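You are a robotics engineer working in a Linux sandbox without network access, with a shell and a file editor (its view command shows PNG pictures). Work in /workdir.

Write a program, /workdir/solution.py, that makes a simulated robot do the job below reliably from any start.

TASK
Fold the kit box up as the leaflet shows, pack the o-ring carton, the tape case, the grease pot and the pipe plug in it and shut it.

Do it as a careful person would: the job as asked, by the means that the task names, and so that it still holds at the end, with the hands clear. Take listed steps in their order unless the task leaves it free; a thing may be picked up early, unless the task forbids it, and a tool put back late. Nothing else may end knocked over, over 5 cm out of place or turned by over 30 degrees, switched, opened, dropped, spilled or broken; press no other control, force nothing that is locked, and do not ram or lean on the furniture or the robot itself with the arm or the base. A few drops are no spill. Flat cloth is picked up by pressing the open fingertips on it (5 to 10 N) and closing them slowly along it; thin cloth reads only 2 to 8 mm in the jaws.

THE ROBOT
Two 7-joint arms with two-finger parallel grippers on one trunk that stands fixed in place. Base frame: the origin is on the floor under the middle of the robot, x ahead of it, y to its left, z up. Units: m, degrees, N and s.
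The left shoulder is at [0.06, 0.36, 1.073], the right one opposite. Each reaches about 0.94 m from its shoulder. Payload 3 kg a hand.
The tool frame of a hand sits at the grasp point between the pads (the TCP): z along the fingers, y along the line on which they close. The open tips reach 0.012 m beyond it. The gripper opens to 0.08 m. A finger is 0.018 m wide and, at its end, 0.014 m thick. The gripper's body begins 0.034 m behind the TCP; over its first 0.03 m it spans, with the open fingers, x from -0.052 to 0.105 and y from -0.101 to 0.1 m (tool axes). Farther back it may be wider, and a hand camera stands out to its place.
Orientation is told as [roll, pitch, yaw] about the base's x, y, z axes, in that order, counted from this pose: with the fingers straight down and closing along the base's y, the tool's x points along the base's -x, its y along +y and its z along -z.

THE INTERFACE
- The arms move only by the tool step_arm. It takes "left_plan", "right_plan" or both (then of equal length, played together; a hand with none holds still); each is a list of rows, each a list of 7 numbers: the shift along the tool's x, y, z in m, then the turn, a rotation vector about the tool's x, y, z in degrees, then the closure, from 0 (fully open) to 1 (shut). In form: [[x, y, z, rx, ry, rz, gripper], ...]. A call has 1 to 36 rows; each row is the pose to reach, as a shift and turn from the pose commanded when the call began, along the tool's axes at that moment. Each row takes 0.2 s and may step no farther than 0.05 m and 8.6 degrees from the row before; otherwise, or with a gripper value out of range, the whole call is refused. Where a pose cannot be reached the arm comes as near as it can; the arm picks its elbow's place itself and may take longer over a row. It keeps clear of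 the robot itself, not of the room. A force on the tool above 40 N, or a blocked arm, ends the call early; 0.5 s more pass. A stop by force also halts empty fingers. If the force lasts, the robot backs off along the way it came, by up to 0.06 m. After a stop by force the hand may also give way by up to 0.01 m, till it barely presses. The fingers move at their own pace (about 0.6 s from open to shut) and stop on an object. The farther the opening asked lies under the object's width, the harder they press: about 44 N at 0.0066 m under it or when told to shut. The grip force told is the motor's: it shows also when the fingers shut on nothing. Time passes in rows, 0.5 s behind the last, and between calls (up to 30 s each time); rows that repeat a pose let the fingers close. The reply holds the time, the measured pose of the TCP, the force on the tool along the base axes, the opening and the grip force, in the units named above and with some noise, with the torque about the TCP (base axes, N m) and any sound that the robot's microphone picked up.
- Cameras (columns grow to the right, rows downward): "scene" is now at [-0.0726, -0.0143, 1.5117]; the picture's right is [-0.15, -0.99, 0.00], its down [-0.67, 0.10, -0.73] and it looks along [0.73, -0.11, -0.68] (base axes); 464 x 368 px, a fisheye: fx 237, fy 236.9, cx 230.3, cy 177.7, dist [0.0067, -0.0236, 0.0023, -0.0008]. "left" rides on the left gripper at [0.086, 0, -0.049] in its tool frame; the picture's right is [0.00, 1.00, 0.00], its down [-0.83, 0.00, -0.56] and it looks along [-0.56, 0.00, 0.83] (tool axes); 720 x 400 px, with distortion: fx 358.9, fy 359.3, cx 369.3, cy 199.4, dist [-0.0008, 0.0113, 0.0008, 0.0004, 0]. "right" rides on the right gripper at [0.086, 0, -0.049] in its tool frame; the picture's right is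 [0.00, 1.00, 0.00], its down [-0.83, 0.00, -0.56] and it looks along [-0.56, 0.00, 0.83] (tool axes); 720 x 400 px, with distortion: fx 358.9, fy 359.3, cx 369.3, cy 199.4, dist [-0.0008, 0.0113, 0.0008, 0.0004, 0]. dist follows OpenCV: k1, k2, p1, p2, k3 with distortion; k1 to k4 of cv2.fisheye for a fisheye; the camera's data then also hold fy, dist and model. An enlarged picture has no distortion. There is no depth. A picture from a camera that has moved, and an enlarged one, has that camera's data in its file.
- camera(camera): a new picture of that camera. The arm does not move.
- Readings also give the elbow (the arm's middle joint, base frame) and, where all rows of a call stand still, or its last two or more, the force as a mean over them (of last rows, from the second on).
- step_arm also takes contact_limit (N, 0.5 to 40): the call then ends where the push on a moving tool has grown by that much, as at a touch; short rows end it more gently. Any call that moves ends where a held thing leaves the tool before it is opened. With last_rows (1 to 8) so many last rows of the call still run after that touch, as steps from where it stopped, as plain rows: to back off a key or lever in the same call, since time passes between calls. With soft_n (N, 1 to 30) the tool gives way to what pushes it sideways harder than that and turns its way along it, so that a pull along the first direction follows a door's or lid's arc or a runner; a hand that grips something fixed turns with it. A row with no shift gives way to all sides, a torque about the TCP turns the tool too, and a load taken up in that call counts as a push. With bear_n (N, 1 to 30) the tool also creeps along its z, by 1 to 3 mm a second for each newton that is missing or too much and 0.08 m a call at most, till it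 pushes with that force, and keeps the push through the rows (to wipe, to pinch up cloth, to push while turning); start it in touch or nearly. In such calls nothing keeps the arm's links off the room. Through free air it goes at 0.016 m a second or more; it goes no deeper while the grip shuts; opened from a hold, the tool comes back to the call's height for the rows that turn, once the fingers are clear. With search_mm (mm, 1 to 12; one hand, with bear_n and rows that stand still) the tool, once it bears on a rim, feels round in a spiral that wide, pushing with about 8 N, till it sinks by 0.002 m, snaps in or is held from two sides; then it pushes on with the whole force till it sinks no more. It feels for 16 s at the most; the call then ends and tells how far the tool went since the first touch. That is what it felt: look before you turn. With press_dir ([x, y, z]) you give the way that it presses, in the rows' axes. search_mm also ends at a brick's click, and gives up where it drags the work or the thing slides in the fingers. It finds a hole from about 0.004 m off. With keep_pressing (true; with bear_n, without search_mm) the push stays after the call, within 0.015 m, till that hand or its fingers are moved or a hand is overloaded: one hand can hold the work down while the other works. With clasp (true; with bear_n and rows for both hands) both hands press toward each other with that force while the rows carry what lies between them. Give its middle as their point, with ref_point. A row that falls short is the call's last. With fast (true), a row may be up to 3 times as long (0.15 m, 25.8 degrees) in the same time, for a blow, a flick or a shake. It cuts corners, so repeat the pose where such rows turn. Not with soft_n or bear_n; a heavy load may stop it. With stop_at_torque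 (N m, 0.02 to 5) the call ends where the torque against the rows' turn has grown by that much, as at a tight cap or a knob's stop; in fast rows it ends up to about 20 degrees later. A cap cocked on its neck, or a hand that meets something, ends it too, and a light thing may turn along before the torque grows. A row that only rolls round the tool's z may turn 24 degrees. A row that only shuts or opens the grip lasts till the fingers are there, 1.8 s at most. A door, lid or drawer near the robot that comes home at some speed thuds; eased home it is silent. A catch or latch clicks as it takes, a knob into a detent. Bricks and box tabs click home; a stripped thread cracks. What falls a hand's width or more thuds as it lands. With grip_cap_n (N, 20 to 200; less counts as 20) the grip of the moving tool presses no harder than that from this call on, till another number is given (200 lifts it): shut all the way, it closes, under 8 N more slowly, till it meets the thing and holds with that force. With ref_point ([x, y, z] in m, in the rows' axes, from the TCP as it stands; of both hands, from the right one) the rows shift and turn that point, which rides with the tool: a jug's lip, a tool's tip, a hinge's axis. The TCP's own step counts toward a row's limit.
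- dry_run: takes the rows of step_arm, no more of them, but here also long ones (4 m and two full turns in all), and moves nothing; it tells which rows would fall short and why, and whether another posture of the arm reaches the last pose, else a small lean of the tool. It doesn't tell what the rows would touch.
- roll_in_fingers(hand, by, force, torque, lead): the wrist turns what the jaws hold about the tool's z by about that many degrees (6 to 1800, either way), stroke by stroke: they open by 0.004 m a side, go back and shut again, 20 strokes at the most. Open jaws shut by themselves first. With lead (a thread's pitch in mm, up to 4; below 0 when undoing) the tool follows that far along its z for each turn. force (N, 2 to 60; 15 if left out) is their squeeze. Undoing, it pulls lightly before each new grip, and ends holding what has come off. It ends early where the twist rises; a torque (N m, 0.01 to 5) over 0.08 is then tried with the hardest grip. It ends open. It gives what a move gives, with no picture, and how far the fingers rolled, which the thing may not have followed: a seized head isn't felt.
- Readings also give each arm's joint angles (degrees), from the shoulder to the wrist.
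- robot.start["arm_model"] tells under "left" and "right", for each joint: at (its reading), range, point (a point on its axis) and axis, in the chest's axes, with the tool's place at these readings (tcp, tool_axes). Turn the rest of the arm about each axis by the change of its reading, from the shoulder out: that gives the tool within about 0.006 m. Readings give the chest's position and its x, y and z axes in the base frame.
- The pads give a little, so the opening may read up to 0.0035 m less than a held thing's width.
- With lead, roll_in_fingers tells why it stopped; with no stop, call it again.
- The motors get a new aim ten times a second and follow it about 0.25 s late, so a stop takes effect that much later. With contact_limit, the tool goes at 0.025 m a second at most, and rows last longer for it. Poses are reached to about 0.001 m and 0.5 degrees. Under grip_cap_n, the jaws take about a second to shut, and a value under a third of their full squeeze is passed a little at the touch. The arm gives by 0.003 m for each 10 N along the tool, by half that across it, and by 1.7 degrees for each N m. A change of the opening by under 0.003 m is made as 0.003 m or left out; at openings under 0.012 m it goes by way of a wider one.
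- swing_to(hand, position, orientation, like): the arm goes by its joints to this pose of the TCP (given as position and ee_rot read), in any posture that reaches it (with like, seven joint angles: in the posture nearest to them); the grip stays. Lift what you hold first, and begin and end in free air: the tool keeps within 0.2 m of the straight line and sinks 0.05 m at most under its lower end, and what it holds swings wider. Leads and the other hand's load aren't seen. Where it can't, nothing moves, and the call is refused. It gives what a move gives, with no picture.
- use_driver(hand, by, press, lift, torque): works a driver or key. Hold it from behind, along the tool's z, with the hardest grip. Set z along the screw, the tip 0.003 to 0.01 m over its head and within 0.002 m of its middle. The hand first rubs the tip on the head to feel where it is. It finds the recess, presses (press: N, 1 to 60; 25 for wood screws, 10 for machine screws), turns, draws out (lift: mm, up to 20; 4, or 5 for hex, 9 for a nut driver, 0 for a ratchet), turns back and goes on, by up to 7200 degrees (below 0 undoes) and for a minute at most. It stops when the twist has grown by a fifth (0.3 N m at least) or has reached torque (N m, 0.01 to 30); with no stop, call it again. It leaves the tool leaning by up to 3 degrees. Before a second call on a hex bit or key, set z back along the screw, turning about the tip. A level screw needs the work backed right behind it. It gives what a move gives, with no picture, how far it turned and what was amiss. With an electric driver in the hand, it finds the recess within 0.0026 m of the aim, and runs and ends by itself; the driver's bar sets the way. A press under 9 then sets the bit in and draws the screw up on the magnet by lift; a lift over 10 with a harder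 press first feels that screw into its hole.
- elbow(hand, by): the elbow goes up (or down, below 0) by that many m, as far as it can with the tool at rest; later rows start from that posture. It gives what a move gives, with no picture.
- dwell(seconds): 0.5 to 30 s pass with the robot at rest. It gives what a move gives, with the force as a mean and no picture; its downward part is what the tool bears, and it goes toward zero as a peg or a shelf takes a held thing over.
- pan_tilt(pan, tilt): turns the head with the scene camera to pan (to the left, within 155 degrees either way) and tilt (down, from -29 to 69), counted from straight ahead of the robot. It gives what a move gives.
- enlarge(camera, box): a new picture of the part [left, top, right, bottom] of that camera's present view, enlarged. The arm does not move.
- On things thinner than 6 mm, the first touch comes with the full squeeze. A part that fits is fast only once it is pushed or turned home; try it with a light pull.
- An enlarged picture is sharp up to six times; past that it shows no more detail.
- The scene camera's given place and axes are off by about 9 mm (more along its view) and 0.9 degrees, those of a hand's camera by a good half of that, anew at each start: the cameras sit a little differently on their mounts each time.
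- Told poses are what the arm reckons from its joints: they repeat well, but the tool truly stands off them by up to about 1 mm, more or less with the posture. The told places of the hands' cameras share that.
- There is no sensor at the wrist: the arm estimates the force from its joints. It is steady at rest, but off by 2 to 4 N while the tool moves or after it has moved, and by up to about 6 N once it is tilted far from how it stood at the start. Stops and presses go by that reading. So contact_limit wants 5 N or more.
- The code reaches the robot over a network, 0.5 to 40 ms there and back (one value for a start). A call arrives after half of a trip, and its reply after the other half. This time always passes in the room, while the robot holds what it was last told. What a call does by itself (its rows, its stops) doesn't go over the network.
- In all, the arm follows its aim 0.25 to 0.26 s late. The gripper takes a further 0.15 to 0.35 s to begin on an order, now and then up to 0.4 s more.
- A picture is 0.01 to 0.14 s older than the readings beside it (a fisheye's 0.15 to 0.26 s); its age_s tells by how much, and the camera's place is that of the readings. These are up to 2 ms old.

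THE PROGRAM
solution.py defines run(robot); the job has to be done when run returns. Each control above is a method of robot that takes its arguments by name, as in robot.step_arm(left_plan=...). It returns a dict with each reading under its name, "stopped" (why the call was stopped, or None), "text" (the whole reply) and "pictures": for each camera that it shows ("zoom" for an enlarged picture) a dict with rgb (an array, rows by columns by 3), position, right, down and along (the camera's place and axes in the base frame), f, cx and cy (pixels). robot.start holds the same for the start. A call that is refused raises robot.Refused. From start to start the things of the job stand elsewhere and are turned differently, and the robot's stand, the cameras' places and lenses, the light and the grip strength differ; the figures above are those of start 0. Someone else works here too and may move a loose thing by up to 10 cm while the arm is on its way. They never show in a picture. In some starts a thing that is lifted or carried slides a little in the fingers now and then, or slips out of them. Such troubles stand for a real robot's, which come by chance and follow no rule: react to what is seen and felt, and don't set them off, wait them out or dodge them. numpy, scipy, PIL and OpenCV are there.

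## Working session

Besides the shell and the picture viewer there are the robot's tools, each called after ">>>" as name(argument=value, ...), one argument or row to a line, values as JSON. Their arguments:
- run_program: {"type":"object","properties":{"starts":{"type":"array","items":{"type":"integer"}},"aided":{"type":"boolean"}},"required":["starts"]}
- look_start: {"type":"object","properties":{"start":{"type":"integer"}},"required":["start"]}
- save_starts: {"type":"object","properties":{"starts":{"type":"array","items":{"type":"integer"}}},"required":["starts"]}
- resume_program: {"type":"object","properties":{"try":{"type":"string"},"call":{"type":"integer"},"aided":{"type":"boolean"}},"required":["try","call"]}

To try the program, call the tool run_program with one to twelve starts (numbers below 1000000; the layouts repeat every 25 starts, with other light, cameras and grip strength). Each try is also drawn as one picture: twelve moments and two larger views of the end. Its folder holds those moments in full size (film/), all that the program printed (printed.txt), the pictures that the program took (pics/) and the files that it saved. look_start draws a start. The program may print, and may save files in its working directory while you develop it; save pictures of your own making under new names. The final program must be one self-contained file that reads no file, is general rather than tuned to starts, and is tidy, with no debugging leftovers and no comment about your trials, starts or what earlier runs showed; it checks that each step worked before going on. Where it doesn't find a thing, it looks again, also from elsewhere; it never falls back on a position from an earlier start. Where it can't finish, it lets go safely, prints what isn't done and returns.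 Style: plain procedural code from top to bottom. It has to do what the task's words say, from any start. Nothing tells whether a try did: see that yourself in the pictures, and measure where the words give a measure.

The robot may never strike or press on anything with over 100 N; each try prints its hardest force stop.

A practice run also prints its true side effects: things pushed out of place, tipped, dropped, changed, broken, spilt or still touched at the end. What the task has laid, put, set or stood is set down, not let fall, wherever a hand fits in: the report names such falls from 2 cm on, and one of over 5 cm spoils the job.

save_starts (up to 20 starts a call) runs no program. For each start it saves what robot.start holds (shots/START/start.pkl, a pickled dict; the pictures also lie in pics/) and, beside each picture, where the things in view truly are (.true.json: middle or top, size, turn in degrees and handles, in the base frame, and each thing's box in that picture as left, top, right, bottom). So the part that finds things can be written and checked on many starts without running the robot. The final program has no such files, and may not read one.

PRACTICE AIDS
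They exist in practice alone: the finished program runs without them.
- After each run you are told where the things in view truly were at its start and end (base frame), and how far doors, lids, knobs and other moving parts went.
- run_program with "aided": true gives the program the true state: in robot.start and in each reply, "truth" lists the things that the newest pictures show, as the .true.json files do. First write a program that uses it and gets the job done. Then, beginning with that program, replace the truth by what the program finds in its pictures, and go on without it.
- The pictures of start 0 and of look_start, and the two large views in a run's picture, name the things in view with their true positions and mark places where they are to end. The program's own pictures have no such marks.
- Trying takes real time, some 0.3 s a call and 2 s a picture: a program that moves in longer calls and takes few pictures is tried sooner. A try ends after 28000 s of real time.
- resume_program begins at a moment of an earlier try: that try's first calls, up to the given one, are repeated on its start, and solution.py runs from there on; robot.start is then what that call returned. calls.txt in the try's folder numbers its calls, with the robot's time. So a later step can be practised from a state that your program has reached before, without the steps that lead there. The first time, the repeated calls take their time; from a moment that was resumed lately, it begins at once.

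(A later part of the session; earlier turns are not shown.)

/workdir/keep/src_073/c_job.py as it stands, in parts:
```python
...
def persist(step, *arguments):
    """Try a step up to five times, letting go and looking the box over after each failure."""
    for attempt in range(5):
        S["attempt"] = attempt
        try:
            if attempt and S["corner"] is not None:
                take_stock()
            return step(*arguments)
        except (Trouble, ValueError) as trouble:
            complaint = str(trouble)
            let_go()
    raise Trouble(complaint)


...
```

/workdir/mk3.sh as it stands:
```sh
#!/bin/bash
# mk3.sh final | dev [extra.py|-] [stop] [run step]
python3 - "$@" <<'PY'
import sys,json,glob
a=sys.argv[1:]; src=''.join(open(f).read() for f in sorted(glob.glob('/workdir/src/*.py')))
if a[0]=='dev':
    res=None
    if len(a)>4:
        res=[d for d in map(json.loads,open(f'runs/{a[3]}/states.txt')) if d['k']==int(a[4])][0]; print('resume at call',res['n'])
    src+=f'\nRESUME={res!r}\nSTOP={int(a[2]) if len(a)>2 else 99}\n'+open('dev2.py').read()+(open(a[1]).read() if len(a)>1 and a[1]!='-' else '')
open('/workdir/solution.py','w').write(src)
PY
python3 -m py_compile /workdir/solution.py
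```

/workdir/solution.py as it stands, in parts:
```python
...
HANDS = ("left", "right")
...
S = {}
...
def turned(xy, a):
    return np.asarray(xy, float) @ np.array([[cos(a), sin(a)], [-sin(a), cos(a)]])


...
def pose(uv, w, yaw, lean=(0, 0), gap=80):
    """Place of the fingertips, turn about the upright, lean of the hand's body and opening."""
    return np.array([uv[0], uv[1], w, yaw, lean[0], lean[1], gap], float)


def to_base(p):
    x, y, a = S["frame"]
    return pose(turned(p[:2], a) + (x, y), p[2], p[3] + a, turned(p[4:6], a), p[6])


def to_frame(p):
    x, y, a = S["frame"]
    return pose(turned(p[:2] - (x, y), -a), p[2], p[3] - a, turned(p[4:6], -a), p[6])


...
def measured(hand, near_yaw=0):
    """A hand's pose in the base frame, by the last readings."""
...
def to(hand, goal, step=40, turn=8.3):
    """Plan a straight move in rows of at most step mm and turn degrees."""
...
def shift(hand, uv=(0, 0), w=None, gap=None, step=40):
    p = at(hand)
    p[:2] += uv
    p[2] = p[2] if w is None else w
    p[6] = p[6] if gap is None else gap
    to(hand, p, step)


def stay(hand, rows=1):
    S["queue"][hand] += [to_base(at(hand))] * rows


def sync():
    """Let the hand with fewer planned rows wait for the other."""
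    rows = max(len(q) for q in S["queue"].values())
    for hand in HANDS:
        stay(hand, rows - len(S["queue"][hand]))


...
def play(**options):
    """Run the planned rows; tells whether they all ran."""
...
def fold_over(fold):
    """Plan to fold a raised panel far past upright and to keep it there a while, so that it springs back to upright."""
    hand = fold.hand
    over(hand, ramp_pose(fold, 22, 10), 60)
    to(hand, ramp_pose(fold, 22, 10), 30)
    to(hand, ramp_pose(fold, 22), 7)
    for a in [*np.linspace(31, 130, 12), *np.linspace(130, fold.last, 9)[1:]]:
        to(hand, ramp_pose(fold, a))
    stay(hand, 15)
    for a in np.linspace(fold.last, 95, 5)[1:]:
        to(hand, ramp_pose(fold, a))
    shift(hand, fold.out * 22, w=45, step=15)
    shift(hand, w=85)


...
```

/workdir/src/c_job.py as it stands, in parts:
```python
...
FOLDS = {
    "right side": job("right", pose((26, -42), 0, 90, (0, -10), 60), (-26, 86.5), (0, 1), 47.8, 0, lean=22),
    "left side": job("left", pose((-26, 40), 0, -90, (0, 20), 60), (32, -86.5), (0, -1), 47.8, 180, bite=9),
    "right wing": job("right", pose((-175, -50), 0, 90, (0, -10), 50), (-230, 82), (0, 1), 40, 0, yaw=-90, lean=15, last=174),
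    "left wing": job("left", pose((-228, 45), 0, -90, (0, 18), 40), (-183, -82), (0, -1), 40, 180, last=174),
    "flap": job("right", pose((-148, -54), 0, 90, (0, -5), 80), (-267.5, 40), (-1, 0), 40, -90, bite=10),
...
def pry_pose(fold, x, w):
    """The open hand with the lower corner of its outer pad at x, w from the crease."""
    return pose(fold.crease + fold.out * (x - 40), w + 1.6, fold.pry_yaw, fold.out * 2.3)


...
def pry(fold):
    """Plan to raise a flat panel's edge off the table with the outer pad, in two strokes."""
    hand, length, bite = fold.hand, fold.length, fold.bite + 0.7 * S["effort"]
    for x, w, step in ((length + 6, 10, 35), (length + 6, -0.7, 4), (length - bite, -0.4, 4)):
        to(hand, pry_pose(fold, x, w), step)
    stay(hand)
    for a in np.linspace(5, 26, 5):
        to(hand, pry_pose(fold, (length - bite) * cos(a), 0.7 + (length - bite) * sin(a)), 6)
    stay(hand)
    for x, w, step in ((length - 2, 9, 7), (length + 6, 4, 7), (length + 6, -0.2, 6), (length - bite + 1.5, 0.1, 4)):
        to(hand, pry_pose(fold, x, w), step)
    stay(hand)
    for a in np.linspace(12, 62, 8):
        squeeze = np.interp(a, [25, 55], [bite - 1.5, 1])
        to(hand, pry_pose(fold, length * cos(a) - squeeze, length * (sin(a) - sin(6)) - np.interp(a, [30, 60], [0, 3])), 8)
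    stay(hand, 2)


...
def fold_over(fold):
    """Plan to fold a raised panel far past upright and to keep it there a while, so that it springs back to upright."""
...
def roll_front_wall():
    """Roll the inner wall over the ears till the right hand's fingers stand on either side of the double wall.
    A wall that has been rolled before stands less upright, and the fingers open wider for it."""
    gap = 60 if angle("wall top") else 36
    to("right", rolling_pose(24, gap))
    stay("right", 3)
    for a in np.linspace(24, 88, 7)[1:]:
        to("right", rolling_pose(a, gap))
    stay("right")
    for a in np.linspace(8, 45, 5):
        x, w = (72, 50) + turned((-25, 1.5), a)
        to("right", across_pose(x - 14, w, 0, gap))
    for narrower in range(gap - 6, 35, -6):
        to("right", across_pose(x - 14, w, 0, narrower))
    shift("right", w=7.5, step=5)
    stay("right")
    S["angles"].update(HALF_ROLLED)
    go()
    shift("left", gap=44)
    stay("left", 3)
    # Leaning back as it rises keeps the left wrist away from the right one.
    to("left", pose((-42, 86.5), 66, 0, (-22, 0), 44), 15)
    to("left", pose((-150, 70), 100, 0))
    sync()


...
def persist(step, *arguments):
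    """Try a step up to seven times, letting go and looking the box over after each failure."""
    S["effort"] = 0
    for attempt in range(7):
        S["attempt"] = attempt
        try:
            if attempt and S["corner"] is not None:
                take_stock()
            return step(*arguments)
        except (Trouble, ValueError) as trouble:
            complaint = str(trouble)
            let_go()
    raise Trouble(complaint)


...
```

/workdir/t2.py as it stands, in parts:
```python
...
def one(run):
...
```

>>> resume_program(
  try="078_start461",
  call=92,
  aided=true,
)

```text
start 461: the program ran to its end; ended at 333 s after 69 calls; force stops 4, the hardest at 40 N; side effects: kit box back is still touched; kit box lid is still touched; kit box flap is still touched; picture: runs/083_start461/film.png
truly, at the start (base frame, m): kit box middle [0.638, 0.001, 0.761], turned 72.0 degrees; o-ring carton middle [0.907, -0.255, 0.775], turned -132.0 degrees; kit box inside top [0.637, 0.001, 0.763], turned 72.0 degrees; tape case middle [0.842, -0.323, 0.774], turned -132.0 degrees; grease pot middle [0.845, -0.199, 0.775], turned -132.0 degrees; pipe plug middle [0.782, -0.267, 0.775], turned -117.0 degrees; outlet union nut middle [0.746, 0.171, 0.791], turned 21.0 degrees; outlet tailpiece middle [0.753, 0.154, 0.791], turned -159.0 degrees; clear check valve middle [0.724, 0.228, 0.791], turned 21.0 degrees; kit box right side middle [0.673, 0.106, 0.761], turned to -0.0 degrees (shut 90.0, open 0.0); inlet union nut middle [0.702, 0.286, 0.791], turned -159.0 degrees; kit box right back ear middle [0.577, 0.137, 0.761], turned to -0.0 degrees (shut 90.0, open 0.0); inlet tailpiece middle [0.696, 0.303, 0.791], turned 21.0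 degrees; kit box right front ear middle [0.77, 0.074, 0.761], turned to 0.0 degrees (shut 90.0, open 0.0); kit box back wall middle [0.542, 0.032, 0.761], turned to 0.0 degrees (shut 90.0, open 0.0); kit box right lid wing middle [0.48, 0.158, 0.761], turned to 0.0 degrees (shut 90.0, open 0.0)
truly, at the end (base frame, m): kit box middle [0.626, -0.066, 0.762], turned 42.0 degrees; kit box lid flap middle [0.433, 0.147, 0.762], turned to 0.6 degrees (shut 90.0, open 0.0); kit box left lid wing middle [0.432, 0.027, 0.78], turned to 95.0 degrees (shut 90.0, open 0.0); kit box left back ear middle [0.531, -0.05, 0.786], turned to 84.7 degrees (shut 90.0, open 0.0); kit box back wall middle [0.558, 0.009, 0.761], turned to -0.0 degrees (shut 90.0, open 0.0); kit box lid middle [0.494, 0.079, 0.761], turned to 0.0 degrees (shut 90.0, open 0.0); kit box right lid wing middle [0.551, 0.135, 0.78], turned to 96.3 degrees (shut 90.0, open 0.0); kit box left side middle [0.562, -0.124, 0.786], turned to 89.7 degrees (shut 90.0, open 0.0); outlet union nut middle [0.746, 0.171, 0.791], turned 21.0 degrees
truly, parts that move: kit box right side turns from 90 (shut) to 0 (open) degrees: -0 at the start, -0 to 89.7 on the way, 89.6 at the end; kit box right back ear turns from 90 (shut) to 0 (open) degrees: -0 at the start, -0 to 84.9 on the way, 84.9 at the end; kit box right front ear turns from 90 (shut) to 0 (open) degrees: 0 at the start, 0 to 0 on the way, 0 at the end; kit box back wall turns from 90 (shut) to 0 (open) degrees: 0 at the start, 0 to 0 on the way, -0 at the end; kit box right lid wing turns from 90 (shut) to 0 (open) degrees: 0 at the start, 0 to 96.4 on the way, 96.3 at the end; kit box left lid wing turns from 90 (shut) to 0 (open) degrees: 95 at the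 start, 95 to 95 on the way, 95 at the end; kit box left back ear turns from 90 (shut) to 0 (open) degrees: 84.7 at the start, 84.7 to 84.7 on the way, 84.7 at the end; kit box lid turns from 90 (shut) to 0 (open) degrees: 0 at the start, 0 to 0 on the way, 0 at the end
frame err [-0.1  1.5  0.2]
step 4 l u-267.4 w2.2 lean-1.8 F[0 1 2] r u-147.9 w3.7 lean0.0 F[ 0 -1  1] stopped in row 10 (left hand): the
step 2 l u-263.5 w2.0 lean-1.7 F[-18   4   8] r u-146.8 w3.3 lean-0.1 F[ 4 -8 24] 
step 4 l u-267.7 w2.2 lean-1.8 F[-1  0  1] r u-147.7 w3.5 lean0.0 F[ 1 -2  3] stopped in row 10 (left hand): the
step 2 l u-263.3 w2.0 lean-1.7 F[-18   4   9] r u-146.4 w3.3 lean-0.0 F[ 3 -9 26] 
step 4 l u-263.4 w2.0 lean-1.7 F[-18   5  10] r u-146.0 w3.4 lean-0.1 F[ 3 -8 26] 
step 2 l u-263.1 w2.0 lean-1.7 F[-19   6  10] r u-145.6 w3.3 lean-0.2 F[ 7 -7 25] 
step 4 l u-266.0 w2.3 lean-1.8 F[0 0 1] r u-147.9 w3.6 lean-0.0 F[-1 -2  1] stopped in row 10 (left hand): the
step 2 l u-263.0 w2.1 lean-1.7 F[-18   3   9] r u-145.6 w3.1 lean-0.1 F[ 4 -8 23] 
step 4 l u-266.3 w2.4 lean-1.8 F[-1  0  1] r u-147.5 w3.6 lean-0.0 F[ 1 -3  3] stopped in row 10 (left hand): the
step 2 l u-264.4 w2.2 lean-1.7 F[-19   2  13] r u-146.6 w3.3 lean-0.0 F[ 4 -7 25] 
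step 4 l u-263.8 w2.1 lean-1.7 F[-18   2  12] r u-146.6 w3.4 lean-0.0 F[ 3 -9 26] 
step 2 l u-264.0 w1.9 lean-1.7 F[-19   3  12] r u-146.6 w3.1 lean-0.0 F[ 4 -9 24]
```

```bash
cd /workdir && cp keep/solution_final_078.py solution.py
```

```text
(no output)
```

```bash
cd /workdir && cp keep/src_073/c_job.py src/c_job.py && python3 - <<'PY'
p='src/c_job.py'; s=open(p).read()
def rep(a,b):
    global s
    assert s.count(a)==1,(a,s.count(a)); s=s.replace(a,b)
rep('''    stay("left", 3)
    shift("left", w=90)
    to("left", pose((-150, 70), 100, 0))
''','''    stay("left", 3)
    # Leaning back as it rises keeps the left wrist away from the right one.
    to("left", pose((-42, 86.5), 66, 0, (-22, 0), 44), 15)
    to("left", pose((-150, 70), 100, 0))
''')
rep('''    """Try a step up to five times, letting go and looking the box over after each failure."""
    for attempt in range(5):
''','''    """Try a step up to seven times, letting go and looking the box over after each failure."""
    for attempt in range(7):
''')
rep('''with the outer pad, in two strokes."""''','''with the outer pad, in two strokes that meet the edge slowly."""''')
rep('(length - bite, -0.4, 4)','(length - bite, -0.4, 2)')
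rep('(length - bite + 1.5, 0.1, 4)','(length - bite + 1.5, 0.1, 2)')
open(p,'w').write(s)
PY
grep -h -B1 "STOP" runs/07[1-3]*/log.txt | sed -E 's/ q\[[^]]*\]//g' | grep STOP | cut -c1-60 | sort | uniq -c
for d in runs/07[1-3]*; do awk -v d=$d '/^==/{s=$0} /STOP/{print d, s, substr($0,1,45)}' $d/log.txt; done | cut -c1-130
cat > x11.py <<'E'

def show(tag,robot):
    r=S["reply"]; s=tag
    for h in HANDS:
        m=to_frame(measured(h,S["aim"][h][3])); F=np.append(turned(r[h+'_contact_force'][:2],-S['frame'][2]),r[h+'_contact_force'][2])
        s+=f" {h[0]}{m[:3]} F{np.round(F).astype(int)}"
    T={t["name"]:t for t in r.get("truth",[])}
    if "kit box" in T:
        k=T["kit box"]; t=np.array([k['centre'][0]*1000,k['centre'][1]*1000,k['yaw']-90])
        s+=f" box{np.append(turned(t[:2]-S['frame'][:2],-S['frame'][2]),t[2]-S['frame'][2])}"
    s+=" "+" ".join(f"{n[8:]}={T[n]['now']:.0f}" for n in ("kit box left side","kit box left front ear","kit box left back ear") if n in T)
    print(s,(r["stopped"] or "")[:34])
def run(robot):
    np.set_printoptions(precision=1,suppress=True,linewidth=200)
    S.update(robot=robot, reply=robot.start, queue={h: [] for h in HANDS}, clicks=0)
    S["aim"]={"left":measured("left",-135),"right":measured("right",135)}
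    fold=FOLDS["left side"]; R=S["aim"]["right"]; p=pry_pose(fold,fold.length+6,14); a=R[3]-180
    S["frame"]=np.append(R[:2]-turned(p[:2],a),a); print(S["frame"])
    show("start",robot)
    S["frame"]=S["frame"]+(*(measured("left")[:2]-to_base(fold.hold)[:2]),0)
    fold_over(fold); q=S["queue"]["right"]; print(len(q)); n=len(q)-15-4-6-20
    for a,b in ((0,n),(n,n+6),(n+6,n+12),(n+12,n+14),(n+14,n+16),(n+16,n+18),(n+18,n+20)):
        S["queue"]={"left":[],"right":q[a:b]}; ok=play(); show(f"row {b}",robot)
        if not ok: break
E
cat src/*.py x11.py > solution.py
```

```text
      1    STOP stopped in row 10 (right hand): the force on the too
      2    STOP stopped in row 11 (right hand): the force on the too
      1    STOP stopped in row 3 (right hand): the force on the tool
     17    STOP stopped in row 5 (right hand): the force on the tool
      1    STOP stopped in row 8 (right hand): the held thing left t
      2    STOP stopped in row 9 (left hand): the force on the tool 
runs/071_start412 == 11 @104 pack the o-ring carton    STOP stopped in row 5 (right hand): the fo
runs/071_start412 == 13 @132 pack the grease pot    STOP stopped in row 5 (right hand): the fo
runs/071_start412 == 14 @145 pack the pipe plug    STOP stopped in row 5 (right hand): the fo
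runs/071_start415 == 11 @104 pack the o-ring carton    STOP stopped in row 5 (right hand): the fo
runs/071_start419 == 6 @51 roll the front wall over them    STOP stopped in row 11 (right hand): the f
runs/071_start420 == 13 @132 pack the grease pot    STOP stopped in row 5 (right hand): the fo
runs/071_start422 == 12 @115 pack the tape case    STOP stopped in row 5 (right hand): the fo
runs/071_start422 == 13 @128 pack the grease pot    STOP stopped in row 5 (right hand): the fo
runs/072_start426 == 13 @132 pack the grease pot    STOP stopped in row 5 (right hand): the fo
runs/072_start428 == 13 @156 pack the grease pot    STOP stopped in row 5 (right hand): the fo
runs/072_start429 == 8 @70 fold up the lid's left wing    STOP stopped in row 3 (right hand): the fo
runs/072_start429 == 9 @94 fold up the lid's flap    STOP stopped in row 9 (left hand): the for
runs/072_start430 == 6 @51 roll the front wall over them    STOP stopped in row 11 (right hand): the f
runs/072_start430 == 9 @84 fold up the lid's flap    STOP stopped in row 9 (left hand): the for
runs/072_start430 == 11 @118 pack the o-ring carton    STOP stopped in row 5 (right hand): the fo
runs/072_start433 == 11 @123 pack the o-ring carton    STOP stopped in row 8 (right hand): the he
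runs/072_start433 == 13 @171 pack the grease pot    STOP stopped in row 5 (right hand): the fo
runs/072_start434 == 11 @104 pack the o-ring carton    STOP stopped in row 5 (right hand): the fo
runs/073_start437 == 11 @104 pack the o-ring carton    STOP stopped in row 5 (right hand): the fo
runs/073_start440 == 6 @51 roll the front wall over them    STOP stopped in row 10 (right hand): the f
runs/073_start443 == 13 @128 pack the grease pot    STOP stopped in row 5 (right hand): the fo
runs/073_start444 == 13 @132 pack the grease pot    STOP stopped in row 5 (right hand): the fo
runs/073_start447 == 12 @116 pack the tape case    STOP stopped in row 5 (right hand): the fo
runs/073_start447 == 13 @129 pack the grease pot    STOP stopped in row 5 (right hand): the fo
```

>>> resume_program(
  try="078_start465",
  call=36,
  aided=true,
)

```text
start 465: the program ran to its end; ended at 85 s after 7 calls; force stops 0; side effects: kit box is still touched; kit box left side is still touched; picture: runs/084_start465/film.png
truly, at the start (base frame, m): kit box middle [0.621, -0.054, 0.761], turned 53.0 degrees; o-ring carton middle [0.851, -0.285, 0.775], turned -46.0 degrees; kit box inside top [0.62, -0.053, 0.763], turned 53.0 degrees; tape case middle [0.915, -0.353, 0.774], turned -46.0 degrees; grease pot middle [0.791, -0.343, 0.775], turned -46.0 degrees; pipe plug middle [0.856, -0.41, 0.775], turned -31.0 degrees; kit box lid middle [0.463, 0.063, 0.761], turned to -0.0 degrees (shut 90.0, open 0.0); kit box left lid wing middle [0.401, -0.016, 0.761], turned to 0.0 degrees (shut 90.0, open 0.0); kit box left front ear middle [0.638, -0.204, 0.761], turned to 0.0 degrees (shut 90.0, open 0.0); kit box lid flap middle [0.39, 0.117, 0.761], turned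 to 0.0 degrees (shut 90.0, open 0.0); kit box left side middle [0.555, -0.143, 0.761], turned to -0.0 degrees (shut 90.0, open 0.0); kit box back wall middle [0.54, 0.006, 0.761], turned to 0.0 degrees (shut 90.0, open 0.0); kit box left back ear middle [0.475, -0.083, 0.761], turned to -0.0 degrees (shut 90.0, open 0.0); kit box right lid wing middle [0.521, 0.145, 0.761], turned to 0.0 degrees (shut 90.0, open 0.0); kit box right back ear middle [0.606, 0.094, 0.761], turned to -0.0 degrees (shut 90.0, open 0.0); kit box front wall middle [0.702, -0.114, 0.761], turned to 0.0 degrees (shut 90.0, open 0.0)
truly, at the end (base frame, m): kit box middle [0.579, -0.09, 0.761], turned 47.0 degrees; o-ring carton middle [0.851, -0.285, 0.775], turned -46.0 degrees; kit box inside top [0.578, -0.088, 0.763], turned 47.0 degrees; tape case middle [0.915, -0.353, 0.774], turned -46.0 degrees; grease pot middle [0.791, -0.343, 0.775], turned -46.0 degrees; pipe plug middle [0.856, -0.41, 0.775], turned -31.0 degrees; kit box left side middle [0.534, -0.138, 0.775], turned to 144.9 degrees (shut 90.0, open 0.0); kit box right side middle [0.639, -0.025, 0.786], turned to 86.3 degrees (shut 90.0, open 0.0); kit box left front ear middle [0.603, -0.211, 0.784], turned to -21.4 degrees (shut 90.0, open 0.0); kit box back wall middle [0.506, -0.021, 0.762], turned to 0.0 degrees (shut 90.0, open 0.0); kit box right back ear middle [0.577, 0.05, 0.785], turned to -28.5 degrees (shut 90.0, open 0.0); kit box front wall middle [0.653, -0.158, 0.762], turned to 0.0 degrees (shut 90.0, open 0.0); kit box wall top middle [0.673, -0.177, 0.762], turned to -0.0 degrees (shut 90.0, open 0.0); kit box left back ear middle [0.458, -0.076, 0.783], turned to -21.3 degrees (shut 90.0, open 0.0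); kit box right front ear middle [0.721, -0.081, 0.785], turned to -30.6 degrees (shut 90.0, open 0.0); kit box inner wall middle [0.693, -0.195, 0.762], turned to -0.0 degrees (shut 90.0, open 0.0)
truly, parts that move: kit box lid turns from 90 (shut) to 0 (open) degrees: -0 at the start, -0 to -0 on the way, -0 at the end; kit box left lid wing turns from 90 (shut) to 0 (open) degrees: 0 at the start, 0 to 0 on the way, 0 at the end; kit box left front ear turns from 90 (shut) to 0 (open) degrees: 0 at the start, -21.4 to 0 on the way, -21.4 at the end; kit box lid flap turns from 90 (shut) to 0 (open) degrees: 0 at the start, 0 to 0 on the way, 0 at the end; kit box left side turns from 90 (shut) to 0 (open) degrees: -0 at the start, -0 to 144.9 on the way, 144.9 at the end; kit box back wall turns from 90 (shut) to 0 (open) degrees: 0 at the start, 0 to 0 on the way, 0 at the end; kit box left back ear turns from 90 (shut) to 0 (open) degrees: -0 at the start, -21.3 to -0 on the way, -21.3 at the end; kit box right lid wing turns from 90 (shut) to 0 (open) degrees: 0 at the start, 0 to 0 on the way, 0 at the end
[574.9 -91.1 -43.7]
start l[-23.8  44.1   5.6] F[-4  2 20] r[  32.  -100.3   14.7] F[ 0 -1  1] box[1.5 4.4 0.7] left side=24 left front ear=0 left back ear=0 
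59
row 14 l[-25.9  39.6   5.6] F[-4  1 20] r[  31.7 -149.1   34.1] F[-1 -1  0] box[-0.7  0.2  0.7] left side=24 left front ear=0 left back ear=0 
row 20 l[-25.9  39.6   5.6] F[-3  2 18] r[  31.6 -128.4   26.1] F[ 0 -6  2] box[-0.7  0.2  0.7] left side=45 left front ear=0 left back ear=0 
row 26 l[-25.8  39.5   5.6] F[-3  2 19] r[ 32.2 -90.4  35.6] F[ 0 -5  0] box[-0.7  0.2  0.7] left side=100 left front ear=0 left back ear=0 
row 28 l[-25.8  39.5   5.6] F[-3  2 18] r[ 31.7 -79.8  31.8] F[-1 -5  3] box[-0.7  0.2  0.7] left side=118 left front ear=0 left back ear=0 
row 30 l[-25.8  39.5   5.6] F[-3  2 18] r[ 31.4 -72.   26.9] F[ 0 -2  3] box[ 0.  -0.5  0.7] left side=133 left front ear=0 left back ear=0 
row 32 l[-25.8  39.5   5.6] F[-2  2 18] r[ 31.5 -69.2  24.3] F[-2 -8  8] box[ 0.  -0.5  0.7] left side=139 left front ear=-7 left back ear=-7 
row 34 l[-25.7  39.6   5.6] F[-2  2 18] r[ 31.6 -66.9  21.4] F[ -4 -11  12] box[ 0.  -0.5  0.7] left side=145 left front ear=-21 left back ear=-21
```

```bash
cd /workdir && cp keep/solution_final_078.py solution.py
```

```text
(no output)
```

```bash
cd /workdir && python3 - <<'PY'
s=open('x11.py').read(); s=s[:s.index('    fold_over(fold); q=')]+'''    fold_over(fold); sync(); shift("left",w=85); play(); S["reply"]=dict(S["reply"],truth=robot.camera(camera="right")["truth"]); show("end",robot)
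'''
open('x12.py','w').write(s)
PY
cat src/*.py x12.py > solution.py
```

```text
(no output)
```

>>> resume_program(
  try="078_start465",
  call=36,
  aided=true,
)

```text
start 465: the program ran to its end; ended at 89 s after 3 calls; force stops 0; side effects: none; picture: runs/085_start465/film.png
truly, at the start (base frame, m): kit box middle [0.621, -0.054, 0.761], turned 53.0 degrees; o-ring carton middle [0.851, -0.285, 0.775], turned -46.0 degrees; kit box inside top [0.62, -0.053, 0.763], turned 53.0 degrees; tape case middle [0.915, -0.353, 0.774], turned -46.0 degrees; grease pot middle [0.791, -0.343, 0.775], turned -46.0 degrees; pipe plug middle [0.856, -0.41, 0.775], turned -31.0 degrees; kit box lid middle [0.463, 0.063, 0.761], turned to -0.0 degrees (shut 90.0, open 0.0); kit box left lid wing middle [0.401, -0.016, 0.761], turned to 0.0 degrees (shut 90.0, open 0.0); kit box left front ear middle [0.638, -0.204, 0.761], turned to 0.0 degrees (shut 90.0, open 0.0); kit box lid flap middle [0.39, 0.117, 0.761], turned to 0.0 degrees (shut 90.0, open 0.0); kit box left side middle [0.555, -0.143, 0.761], turned to -0.0 degrees (shut 90.0, open 0.0); kit box back wall middle [0.54, 0.006, 0.761], turned to 0.0 degrees (shut 90.0, open 0.0); kit box left back ear middle [0.475, -0.083, 0.761], turned to -0.0 degrees (shut 90.0, open 0.0); kit box right lid wing middle [0.521, 0.145, 0.761], turned to 0.0 degrees (shut 90.0, open 0.0); kit box right back ear middle [0.606, 0.094, 0.761], turned to -0.0 degrees (shut 90.0, open 0.0); kit box front wall middle [0.702, -0.114, 0.761], turned to 0.0 degrees (shut 90.0, open 0.0)
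truly, at the end (base frame, m): kit box middle [0.578, -0.089, 0.762], turned 47.0 degrees; o-ring carton middle [0.851, -0.285, 0.775], turned -46.0 degrees; kit box inside top [0.577, -0.088, 0.763], turned 47.0 degrees; kit box right side middle [0.638, -0.025, 0.786], turned to 86.3 degrees (shut 90.0, open 0.0); kit box left side middle [0.518, -0.154, 0.786], turned to 86.9 degrees (shut 90.0, open 0.0); kit box left front ear middle [0.582, -0.231, 0.785], turned to -27.8 degrees (shut 90.0, open 0.0); kit box right back ear middle [0.576, 0.051, 0.785], turned to -28.5 degrees (shut 90.0, open 0.0); kit box back wall middle [0.505, -0.021, 0.762], turned to -0.0 degrees (shut 90.0, open 0.0); kit box left back ear middle [0.438, -0.098, 0.785], turned to -31.4 degrees (shut 90.0, open 0.0); kit box right front ear middle [0.72, -0.081, 0.785], turned to -30.6 degrees (shut 90.0, open 0.0); kit box front wall middle [0.652, -0.158, 0.762], turned to 0.0 degrees (shut 90.0, open 0.0); kit box wall top middle [0.672, -0.177, 0.762], turned to -0.0 degrees (shut 90.0, open 0.0); kit box lid middle [0.435, 0.045, 0.762], turned to -0.0 degrees (shut 90.0, open 0.0); kit box inner wall middle [0.692, -0.195, 0.762], turned to -0.0 degrees (shut 90.0, open 0.0); kit box right lid wing middle [0.501, 0.12, 0.762], turned to 0.0 degrees (shut 90.0, open 0.0); outlet union nut middle [0.746, 0.101, 0.791], turned 21.0 degrees
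truly, parts that move: kit box lid turns from 90 (shut) to 0 (open) degrees: -0 at the start, -0 to -0 on the way, -0 at the end; kit box left lid wing turns from 90 (shut) to 0 (open) degrees: 0 at the start, 0 to 0 on the way, 0 at the end; kit box left front ear turns from 90 (shut) to 0 (open) degrees: 0 at the start, -33.7 to 0 on the way, -27.8 at the end; kit box lid flap turns from 90 (shut) to 0 (open) degrees: 0 at the start, 0 to 0 on the way, 0 at the end; kit box left side turns from 90 (shut) to 0 (open) degrees: -0 at the start, -0 to 149.2 on the way, 86.9 at the end; kit box back wall turns from 90 (shut) to 0 (open) degrees: 0 at the start, 0 to 0 on the way, -0 at the end; kit box left back ear turns from 90 (shut) to 0 (open) degrees: -0 at the start, -33.6 to -0 on the way, -31.4 at the end; kit box right lid wing turns from 90 (shut) to 0 (open) degrees: 0 at the start, 0 to 0 on the way, 0 at the end
[574.9 -91.1 -43.7]
start l[-23.8  44.1   5.6] F[-4  2 20] r[  32.  -100.3   14.7] F[ 0 -1  1] box[1.5 4.4 0.7] left side=24 left front ear=0 left back ear=0 
end l[-27.8  35.9  74.8] F[ 0 -2  0] r[  31.9 -116.2   85.9] F[-2 -1  1] box[-1.4 -0.5  0.7] left side=87 left front ear=-28 left back ear=-31
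```

```bash
cd /workdir && cat src/*.py x12.py | sed 's/np.linspace(130, fold.last, 9)/np.linspace(130, fold.last, 15)/; s/stay(hand, 15)/stay(hand, 13)/' > solution.py
```

```text
(no output)
```

>>> resume_program(
  try="078_start465",
  call=36,
  aided=true,
)

```text
start 465: the program ran to its end; ended at 90 s after 3 calls; force stops 0; side effects: none; picture: runs/086_start465/film.png
truly, at the start (base frame, m): kit box middle [0.621, -0.054, 0.761], turned 53.0 degrees; o-ring carton middle [0.851, -0.285, 0.775], turned -46.0 degrees; kit box inside top [0.62, -0.053, 0.763], turned 53.0 degrees; tape case middle [0.915, -0.353, 0.774], turned -46.0 degrees; grease pot middle [0.791, -0.343, 0.775], turned -46.0 degrees; pipe plug middle [0.856, -0.41, 0.775], turned -31.0 degrees; kit box lid middle [0.463, 0.063, 0.761], turned to -0.0 degrees (shut 90.0, open 0.0); kit box left lid wing middle [0.401, -0.016, 0.761], turned to 0.0 degrees (shut 90.0, open 0.0); kit box left front ear middle [0.638, -0.204, 0.761], turned to 0.0 degrees (shut 90.0, open 0.0); kit box lid flap middle [0.39, 0.117, 0.761], turned to 0.0 degrees (shut 90.0, open 0.0); kit box left side middle [0.555, -0.143, 0.761], turned to -0.0 degrees (shut 90.0, open 0.0); kit box back wall middle [0.54, 0.006, 0.761], turned to 0.0 degrees (shut 90.0, open 0.0); kit box left back ear middle [0.475, -0.083, 0.761], turned to -0.0 degrees (shut 90.0, open 0.0); kit box right lid wing middle [0.521, 0.145, 0.761], turned to 0.0 degrees (shut 90.0, open 0.0); kit box right back ear middle [0.606, 0.094, 0.761], turned to -0.0 degrees (shut 90.0, open 0.0); kit box front wall middle [0.702, -0.114, 0.761], turned to 0.0 degrees (shut 90.0, open 0.0)
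truly, at the end (base frame, m): kit box middle [0.578, -0.089, 0.761], turned 47.0 degrees; o-ring carton middle [0.851, -0.285, 0.775], turned -46.0 degrees; kit box inside top [0.577, -0.088, 0.763], turned 47.0 degrees; kit box right side middle [0.639, -0.025, 0.786], turned to 86.3 degrees (shut 90.0, open 0.0); kit box left side middle [0.519, -0.154, 0.786], turned to 87.2 degrees (shut 90.0, open 0.0); kit box left front ear middle [0.582, -0.231, 0.785], turned to -27.4 degrees (shut 90.0, open 0.0); kit box right back ear middle [0.576, 0.05, 0.785], turned to -28.5 degrees (shut 90.0, open 0.0); kit box back wall middle [0.505, -0.021, 0.762], turned to 0.0 degrees (shut 90.0, open 0.0); kit box left back ear middle [0.439, -0.098, 0.785], turned to -30.9 degrees (shut 90.0, open 0.0); kit box right front ear middle [0.721, -0.081, 0.785], turned to -30.6 degrees (shut 90.0, open 0.0); kit box front wall middle [0.652, -0.158, 0.762], turned to 0.0 degrees (shut 90.0, open 0.0); kit box wall top middle [0.672, -0.177, 0.762], turned to -0.0 degrees (shut 90.0, open 0.0); kit box lid middle [0.435, 0.044, 0.762], turned to -0.0 degrees (shut 90.0, open 0.0); kit box inner wall middle [0.692, -0.195, 0.762], turned to -0.0 degrees (shut 90.0, open 0.0); kit box right lid wing middle [0.501, 0.12, 0.762], turned to 0.0 degrees (shut 90.0, open 0.0); outlet union nut middle [0.746, 0.101, 0.791], turned 21.0 degrees
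truly, parts that move: kit box lid turns from 90 (shut) to 0 (open) degrees: -0 at the start, -0 to -0 on the way, -0 at the end; kit box left lid wing turns from 90 (shut) to 0 (open) degrees: 0 at the start, 0 to 0 on the way, 0 at the end; kit box left front ear turns from 90 (shut) to 0 (open) degrees: 0 at the start, -27.4 to 0 on the way, -27.4 at the end; kit box lid flap turns from 90 (shut) to 0 (open) degrees: 0 at the start, 0 to 0 on the way, 0 at the end; kit box left side turns from 90 (shut) to 0 (open) degrees: -0 at the start, -0 to 142.4 on the way, 87.2 at the end; kit box back wall turns from 90 (shut) to 0 (open) degrees: 0 at the start, 0 to 0 on the way, 0 at the end; kit box left back ear turns from 90 (shut) to 0 (open) degrees: -0 at the start, -30.9 to -0 on the way, -30.9 at the end; kit box right lid wing turns from 90 (shut) to 0 (open) degrees: 0 at the start, 0 to 0 on the way, 0 at the end
[574.9 -91.1 -43.7]
start l[-23.8  44.1   5.6] F[-4  2 20] r[  32.  -100.3   14.7] F[ 0 -1  1] box[1.5 4.4 0.7] left side=24 left front ear=0 left back ear=0 
end l[-27.3  36.   74.5] F[ 1 -2 -2] r[  32.2 -116.4   85.9] F[ 0 -2  1] box[-1.4 -0.5  0.7] left side=87 left front ear=-27 left back ear=-31
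```

```bash
cd /workdir && cp keep/solution_final_078.py solution.py
```

```text
(no output)
```

```bash
cd /workdir && ./mk3.sh final && cp -r src keep/src_087 && cp solution.py keep/solution_final_087.py; grep -cE "open\(|pickle|truth|imwrite|RESUME|STOP|effort" solution.py; diff keep/solution_final_074.py solution.py
```

```text
0
836c836
<     """Plan to raise a flat panel's edge off the table with the outer pad, in two strokes."""
---
>     """Plan to raise a flat panel's edge off the table with the outer pad, in two strokes that meet the edge slowly."""
838c838
<     for x, w, step in ((length + 6, 10, 35), (length + 6, -0.7, 4), (length - bite, -0.4, 4)):
---
>     for x, w, step in ((length + 6, 10, 35), (length + 6, -0.7, 4), (length - bite, -0.4, 2)):
844c844
<     for x, w, step in ((length - 2, 9, 7), (length + 6, 4, 7), (length + 6, -0.2, 6), (length - bite + 1.5, 0.1, 4)):
---
>     for x, w, step in ((length - 2, 9, 7), (length + 6, 4, 7), (length + 6, -0.2, 6), (length - bite + 1.5, 0.1, 2)):
1050c1050,1051
<     shift("left", w=90)
---
>     # Leaning back as it rises keeps the left wrist away from the right one.
>     to("left", pose((-42, 86.5), 66, 0, (-22, 0), 44), 15)
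1492,1493c1493,1494
<     """Try a step up to five times, letting go and looking the box over after each failure."""
<     for attempt in range(5):
---
>     """Try a step up to seven times, letting go and looking the box over after each failure."""
>     for attempt in range(7):
```

>>> run_program(
  starts=[472,473,474,475,476,477,478,479,480,481,482,483],
  aided=false,
)

```text
start 472: the program ran to its end; ended at 387 s after 167 calls; force stops 0; side effects: none; picture: runs/087_start472/film.png
truly, at the start (base frame, m): kit box middle [0.541, -0.153, 0.761], turned 44.0 degrees; o-ring carton middle [0.706, -0.42, 0.775], turned 51.0 degrees; kit box inside top [0.54, -0.152, 0.763], turned 44.0 degrees; tape case middle [0.767, -0.35, 0.774], turned 51.0 degrees; grease pot middle [0.771, -0.474, 0.775], turned 51.0 degrees; pipe plug middle [0.83, -0.402, 0.775], turned 66.0 degrees; kit box left front ear middle [0.533, -0.304, 0.761], turned to 0.0 degrees (shut 90.0, open 0.0); kit box left side middle [0.462, -0.23, 0.761], turned to -0.0 degrees (shut 90.0, open 0.0); kit box lid middle [0.405, -0.012, 0.761], turned to -0.0 degrees (shut 90.0, open 0.0); kit box back wall middle [0.471, -0.081, 0.761], turned to 0.0 degrees (shut 90.0, open 0.0); kit box left lid wing middle [0.331, -0.079, 0.761], turned to 0.0 degrees (shut 90.0, open 0.0); kit box left back ear middle [0.392, -0.158, 0.761], turned to -0.0 degrees (shut 90.0, open 0.0); kit box lid flap middle [0.342, 0.054, 0.761], turned to 0.0 degrees (shut 90.0, open 0.0); kit box right lid wing middle [0.475, 0.06, 0.761], turned to 0.0 degrees (shut 90.0, open 0.0); kit box right back ear middle [0.551, -0.004, 0.761], turned to -0.0 degrees (shut 90.0, open 0.0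); kit box front wall middle [0.611, -0.226, 0.761], turned to 0.0 degrees (shut 90.0, open 0.0)
truly, at the end (base frame, m): kit box middle [0.549, -0.208, 0.761], turned 46.0 degrees; kit box wall top middle [0.602, -0.259, 0.81], turned to 89.1 degrees (shut 90.0, open 0.0); kit box front wall middle [0.604, -0.261, 0.786], turned to 89.4 degrees (shut 90.0, open 0.0); kit box lid flap middle [0.596, -0.253, 0.791], turned to 87.4 degrees (shut 90.0, open 0.0); kit box lid middle [0.544, -0.203, 0.81], turned to 92.1 degrees (shut 90.0, open 0.0); kit box back wall middle [0.493, -0.154, 0.786], turned to 87.3 degrees (shut 90.0, open 0.0); kit box left lid wing middle [0.491, -0.263, 0.792], turned to 96.2 degrees (shut 90.0, open 0.0); kit box right lid wing middle [0.602, -0.147, 0.792], turned to 94.1 degrees (shut 90.0, open 0.0); kit box left side middle [0.489, -0.27, 0.786], turned to 90.1 degrees (shut 90.0, open 0.0); kit box right side middle [0.609, -0.146, 0.786], turned to 89.5 degrees (shut 90.0, open 0.0); green goods tray middle [0.767, -0.412, 0.766], turned 51.0 degrees; blue parts tray middle [0.877, -0.219, 0.77], turned -43.0 degrees; outlet tailpiece middle [0.682, 0.013, 0.791], turned -159.0 degrees; outlet union nut middle [0.675, 0.03, 0.791], turned 21.0 degrees; clear check valve middle [0.653, 0.087, 0.791], turned 21.0 degrees; inlet union nut middle [0.631, 0.144, 0.791], turned -159.0 degrees
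truly, parts that move: kit box left front ear turns from 90 (shut) to 0 (open) degrees: 0 at the start, -31.6 to 90.6 on the way, 89.6 at the end; kit box left side turns from 90 (shut) to 0 (open) degrees: -0 at the start, -0 to 148.8 on the way, 90.1 at the end; kit box lid turns from 90 (shut) to 0 (open) degrees: -0 at the start, -0.1 to 92.1 on the way, 92.1 at the end; kit box back wall turns from 90 (shut) to 0 (open) degrees: 0 at the start, -0.4 to 90.5 on the way, 87.3 at the end; kit box left lid wing turns from 90 (shut) to 0 (open) degrees: 0 at the start, 0 to 166 on the way, 96.2 at the end; kit box left back ear turns from 90 (shut) to 0 (open) degrees: -0 at the start, -31.5 to 90.1 on the way, 89.4 at the end; kit box lid flap turns from 90 (shut) to 0 (open) degrees: 0 at the start, 0 to 100.7 on the way, 87.4 at the end; kit box right lid wing turns from 90 (shut) to 0 (open) degrees: 0 at the start, 0 to 164.6 on the way, 94.1 at the end
The box is folded, packed and shut.

start 473: the program ran to its end; ended at 396 s after 171 calls; force stops 0; side effects: none; picture: runs/087_start473/film.png
truly, at the start (base frame, m): kit box middle [0.614, 0.039, 0.761], turned 30.0 degrees; o-ring carton middle [0.829, -0.318, 0.775], turned 122.0 degrees; kit box inside top [0.613, 0.04, 0.763], turned 30.0 degrees; tape case middle [0.782, -0.238, 0.774], turned 122.0 degrees; grease pot middle [0.901, -0.274, 0.775], turned 122.0 degrees; pipe plug middle [0.852, -0.195, 0.775], turned 137.0 degrees; kit box back wall middle [0.564, 0.126, 0.761], turned to 0.0 degrees (shut 90.0, open 0.0); kit box lid middle [0.516, 0.209, 0.761], turned to -0.0 degrees (shut 90.0, open 0.0); kit box right back ear middle [0.66, 0.181, 0.761],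 turned to -0.0 degrees (shut 90.0, open 0.0); clear check valve middle [0.724, 0.229, 0.791], turned 21.0 degrees; kit box right lid wing middle [0.602, 0.262, 0.761], turned to 0.0 degrees (shut 90.0, open 0.0); outlet union nut middle [0.746, 0.172, 0.791], turned 21.0 degrees; outlet tailpiece middle [0.753, 0.154, 0.791], turned -159.0 degrees; inlet union nut middle [0.702, 0.286, 0.791], turned -159.0 degrees; inlet tailpiece middle [0.695, 0.303, 0.791], turned 21.0 degrees; kit box left back ear middle [0.468, 0.071, 0.761], turned to -0.0 degrees (shut 90.0, open 0.0)
truly, at the end (base frame, m): kit box middle [0.618, -0.067, 0.761], turned 46.0 degrees; kit box wall top middle [0.671, -0.118, 0.81], turned to 89.3 degrees (shut 90.0, open 0.0); kit box front wall middle [0.673, -0.12, 0.786], turned to 89.4 degrees (shut 90.0, open 0.0); kit box lid flap middle [0.665, -0.112, 0.79], turned to 87.0 degrees (shut 90.0, open 0.0); kit box lid middle [0.613, -0.062, 0.809], turned to 92.6 degrees (shut 90.0, open 0.0); kit box back wall middle [0.562, -0.013, 0.786], turned to 87.4 degrees (shut 90.0, open 0.0); kit box left lid wing middle [0.559, -0.122, 0.791], turned to 95.7 degrees (shut 90.0, open 0.0); kit box right lid wing middle [0.671, -0.007, 0.791], turned to 95.7 degrees (shut 90.0, open 0.0); kit box left side middle [0.558, -0.129, 0.786], turned to 89.9 degrees (shut 90.0, open 0.0); kit box right side middle [0.678, -0.005, 0.786], turned to 89.6 degrees (shut 90.0, open 0.0); green goods tray middle [0.841, -0.258, 0.766], turned 122.0 degrees; blue parts tray middle [0.948, -0.077, 0.77], turned -43.0 degrees; outlet tailpiece middle [0.753, 0.154, 0.791], turned -159.0 degrees; outlet union nut middle [0.746, 0.172, 0.791], turned 21.0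 degrees; clear check valve middle [0.724, 0.229, 0.791], turned 21.0 degrees; inlet union nut middle [0.702, 0.286, 0.791], turned -159.0 degrees
truly, parts that move: kit box back wall turns from 90 (shut) to 0 (open) degrees: 0 at the start, -0.3 to 90.5 on the way, 87.4 at the end; kit box lid turns from 90 (shut) to 0 (open) degrees: -0 at the start, -0.1 to 92.6 on the way, 92.6 at the end; kit box right back ear turns from 90 (shut) to 0 (open) degrees: -0 at the start, -29.2 to 89.4 on the way, 89.4 at the end; kit box right lid wing turns from 90 (shut) to 0 (open) degrees: 0 at the start, 0 to 165.1 on the way, 95.7 at the end; kit box left back ear turns from 90 (shut) to 0 (open) degrees: -0 at the start, -33.2 to 90.1 on the way, 89.4 at the end; kit box front wall turns from 90 (shut) to 0 (open) degrees: 0 at the start, 0 to 90.5 on the way, 89.4 at the end; kit box wall top turns from 90 (shut) to 0 (open) degrees: 0 at the start, 0 to 97.8 on the way, 89.3 at the end; kit box inner wall turns from 90 (shut) to 0 (open) degrees: 0 at the start, 0 to 109 on the way, 89.9 at the end
The box is folded, packed and shut.

start 474: the program ran to its end; ended at 394 s after 171 calls; force stops 0; side effects: none; picture: runs/087_start474/film.png
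truly, at the start (base frame, m): kit box middle [0.61, 0.013, 0.761], turned 54.0 degrees; o-ring carton middle [0.857, -0.186, 0.775], turned -47.0 degrees; kit box inside top [0.609, 0.013, 0.763], turned 54.0 degrees; tape case middle [0.918, -0.256, 0.774], turned -47.0 degrees; grease pot middle [0.795, -0.242, 0.775], turned -47.0 degrees; pipe plug middle [0.858, -0.311, 0.775], turned -32.0 degrees; kit box left lid wing middle [0.39, 0.048, 0.761], turned to 0.0 degrees (shut 90.0, open 0.0); kit box lid middle [0.451, 0.127, 0.761], turned to -0.0 degrees (shut 90.0, open 0.0); kit box left back ear middle [0.464, -0.019, 0.761], turned to -0.0 degrees (shut 90.0, open 0.0); kit box back wall middle [0.528, 0.071, 0.761], turned to 0.0 degrees (shut 90.0, open 0.0); kit box lid flap middle [0.377, 0.18, 0.761], turned to 0.0 degrees (shut 90.0, open 0.0); kit box right lid wing middle [0.507, 0.21, 0.761], turned to 0.0 degrees (shut 90.0, open 0.0); kit box left side middle [0.545, -0.077, 0.761], turned to -0.0 degrees (shut 90.0, open 0.0); kit box right back ear middle [0.593, 0.161, 0.761], turned to -0.0 degrees (shut 90.0, open 0.0); kit box right side middle [0.675, 0.102, 0.761], turned to -0.0 degrees (shut 90.0, open 0.0); kit box left front ear middle [0.629, -0.137, 0.761], turned to 0.0 degrees (shut 90.0, open 0.0)
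truly, at the end (base frame, m): kit box middle [0.618, -0.064, 0.761], turned 46.0 degrees; kit box wall top middle [0.671, -0.115, 0.81], turned to 88.9 degrees (shut 90.0, open 0.0); kit box front wall middle [0.673, -0.118, 0.786], turned to 89.4 degrees (shut 90.0, open 0.0); kit box lid flap middle [0.665, -0.11, 0.792], turned to 87.6 degrees (shut 90.0, open 0.0); kit box lid middle [0.613, -0.059, 0.81], turned to 91.8 degrees (shut 90.0, open 0.0); kit box back wall middle [0.562, -0.01, 0.786], turned to 87.3 degrees (shut 90.0, open 0.0); kit box left lid wing middle [0.559, -0.119, 0.792], turned to 95.8 degrees (shut 90.0, open 0.0); kit box right lid wing middle [0.671, -0.004, 0.792], turned to 94.2 degrees (shut 90.0, open 0.0); kit box left side middle [0.558, -0.126, 0.786], turned to 90.0 degrees (shut 90.0, open 0.0); kit box right side middle [0.678, -0.002, 0.786], turned to 89.6 degrees (shut 90.0, open 0.0); green goods tray middle [0.857, -0.247, 0.766], turned -47.0 degrees; blue parts tray middle [0.948, -0.077, 0.77], turned -43.0 degrees; outlet tailpiece middle [0.753, 0.154, 0.791], turned -159.0 degrees; outlet union nut middle [0.746, 0.172, 0.791], turned 21.0 degrees; clear check valve middle [0.724, 0.229, 0.791], turned 21.0 degrees; inlet union nut middle [0.702, 0.286, 0.791], turned -159.0 degrees
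truly, parts that move: kit box left lid wing turns from 90 (shut) to 0 (open) degrees: 0 at the start, 0 to 164.9 on the way, 95.8 at the end; kit box lid turns from 90 (shut) to 0 (open) degrees: -0 at the start, -0 to 92.1 on the way, 91.8 at the end; kit box left back ear turns from 90 (shut) to 0 (open) degrees: -0 at the start, -32.8 to 90.1 on the way, 89.4 at the end; kit box back wall turns from 90 (shut) to 0 (open) degrees: 0 at the start, -0.3 to 90.5 on the way, 87.3 at the end; kit box lid flap turns from 90 (shut) to 0 (open) degrees: 0 at the start, 0 to 100.3 on the way, 87.6 at the end; kit box right lid wing turns from 90 (shut) to 0 (open) degrees: 0 at the start, 0 to 163.8 on the way, 94.2 at the end; kit box left side turns from 90 (shut) to 0 (open) degrees: -0 at the start, -0 to 149.1 on the way, 90 at the end; kit box right back ear turns from 90 (shut) to 0 (open) degrees: -0 at the start, -28.9 to 89.4 on the way, 89.4 at the end
The box is folded, packed and shut.

start 475: the program ran to its end; ended at 398 s after 167 calls; force stops 0; side effects: none; picture: runs/087_start475/film.png
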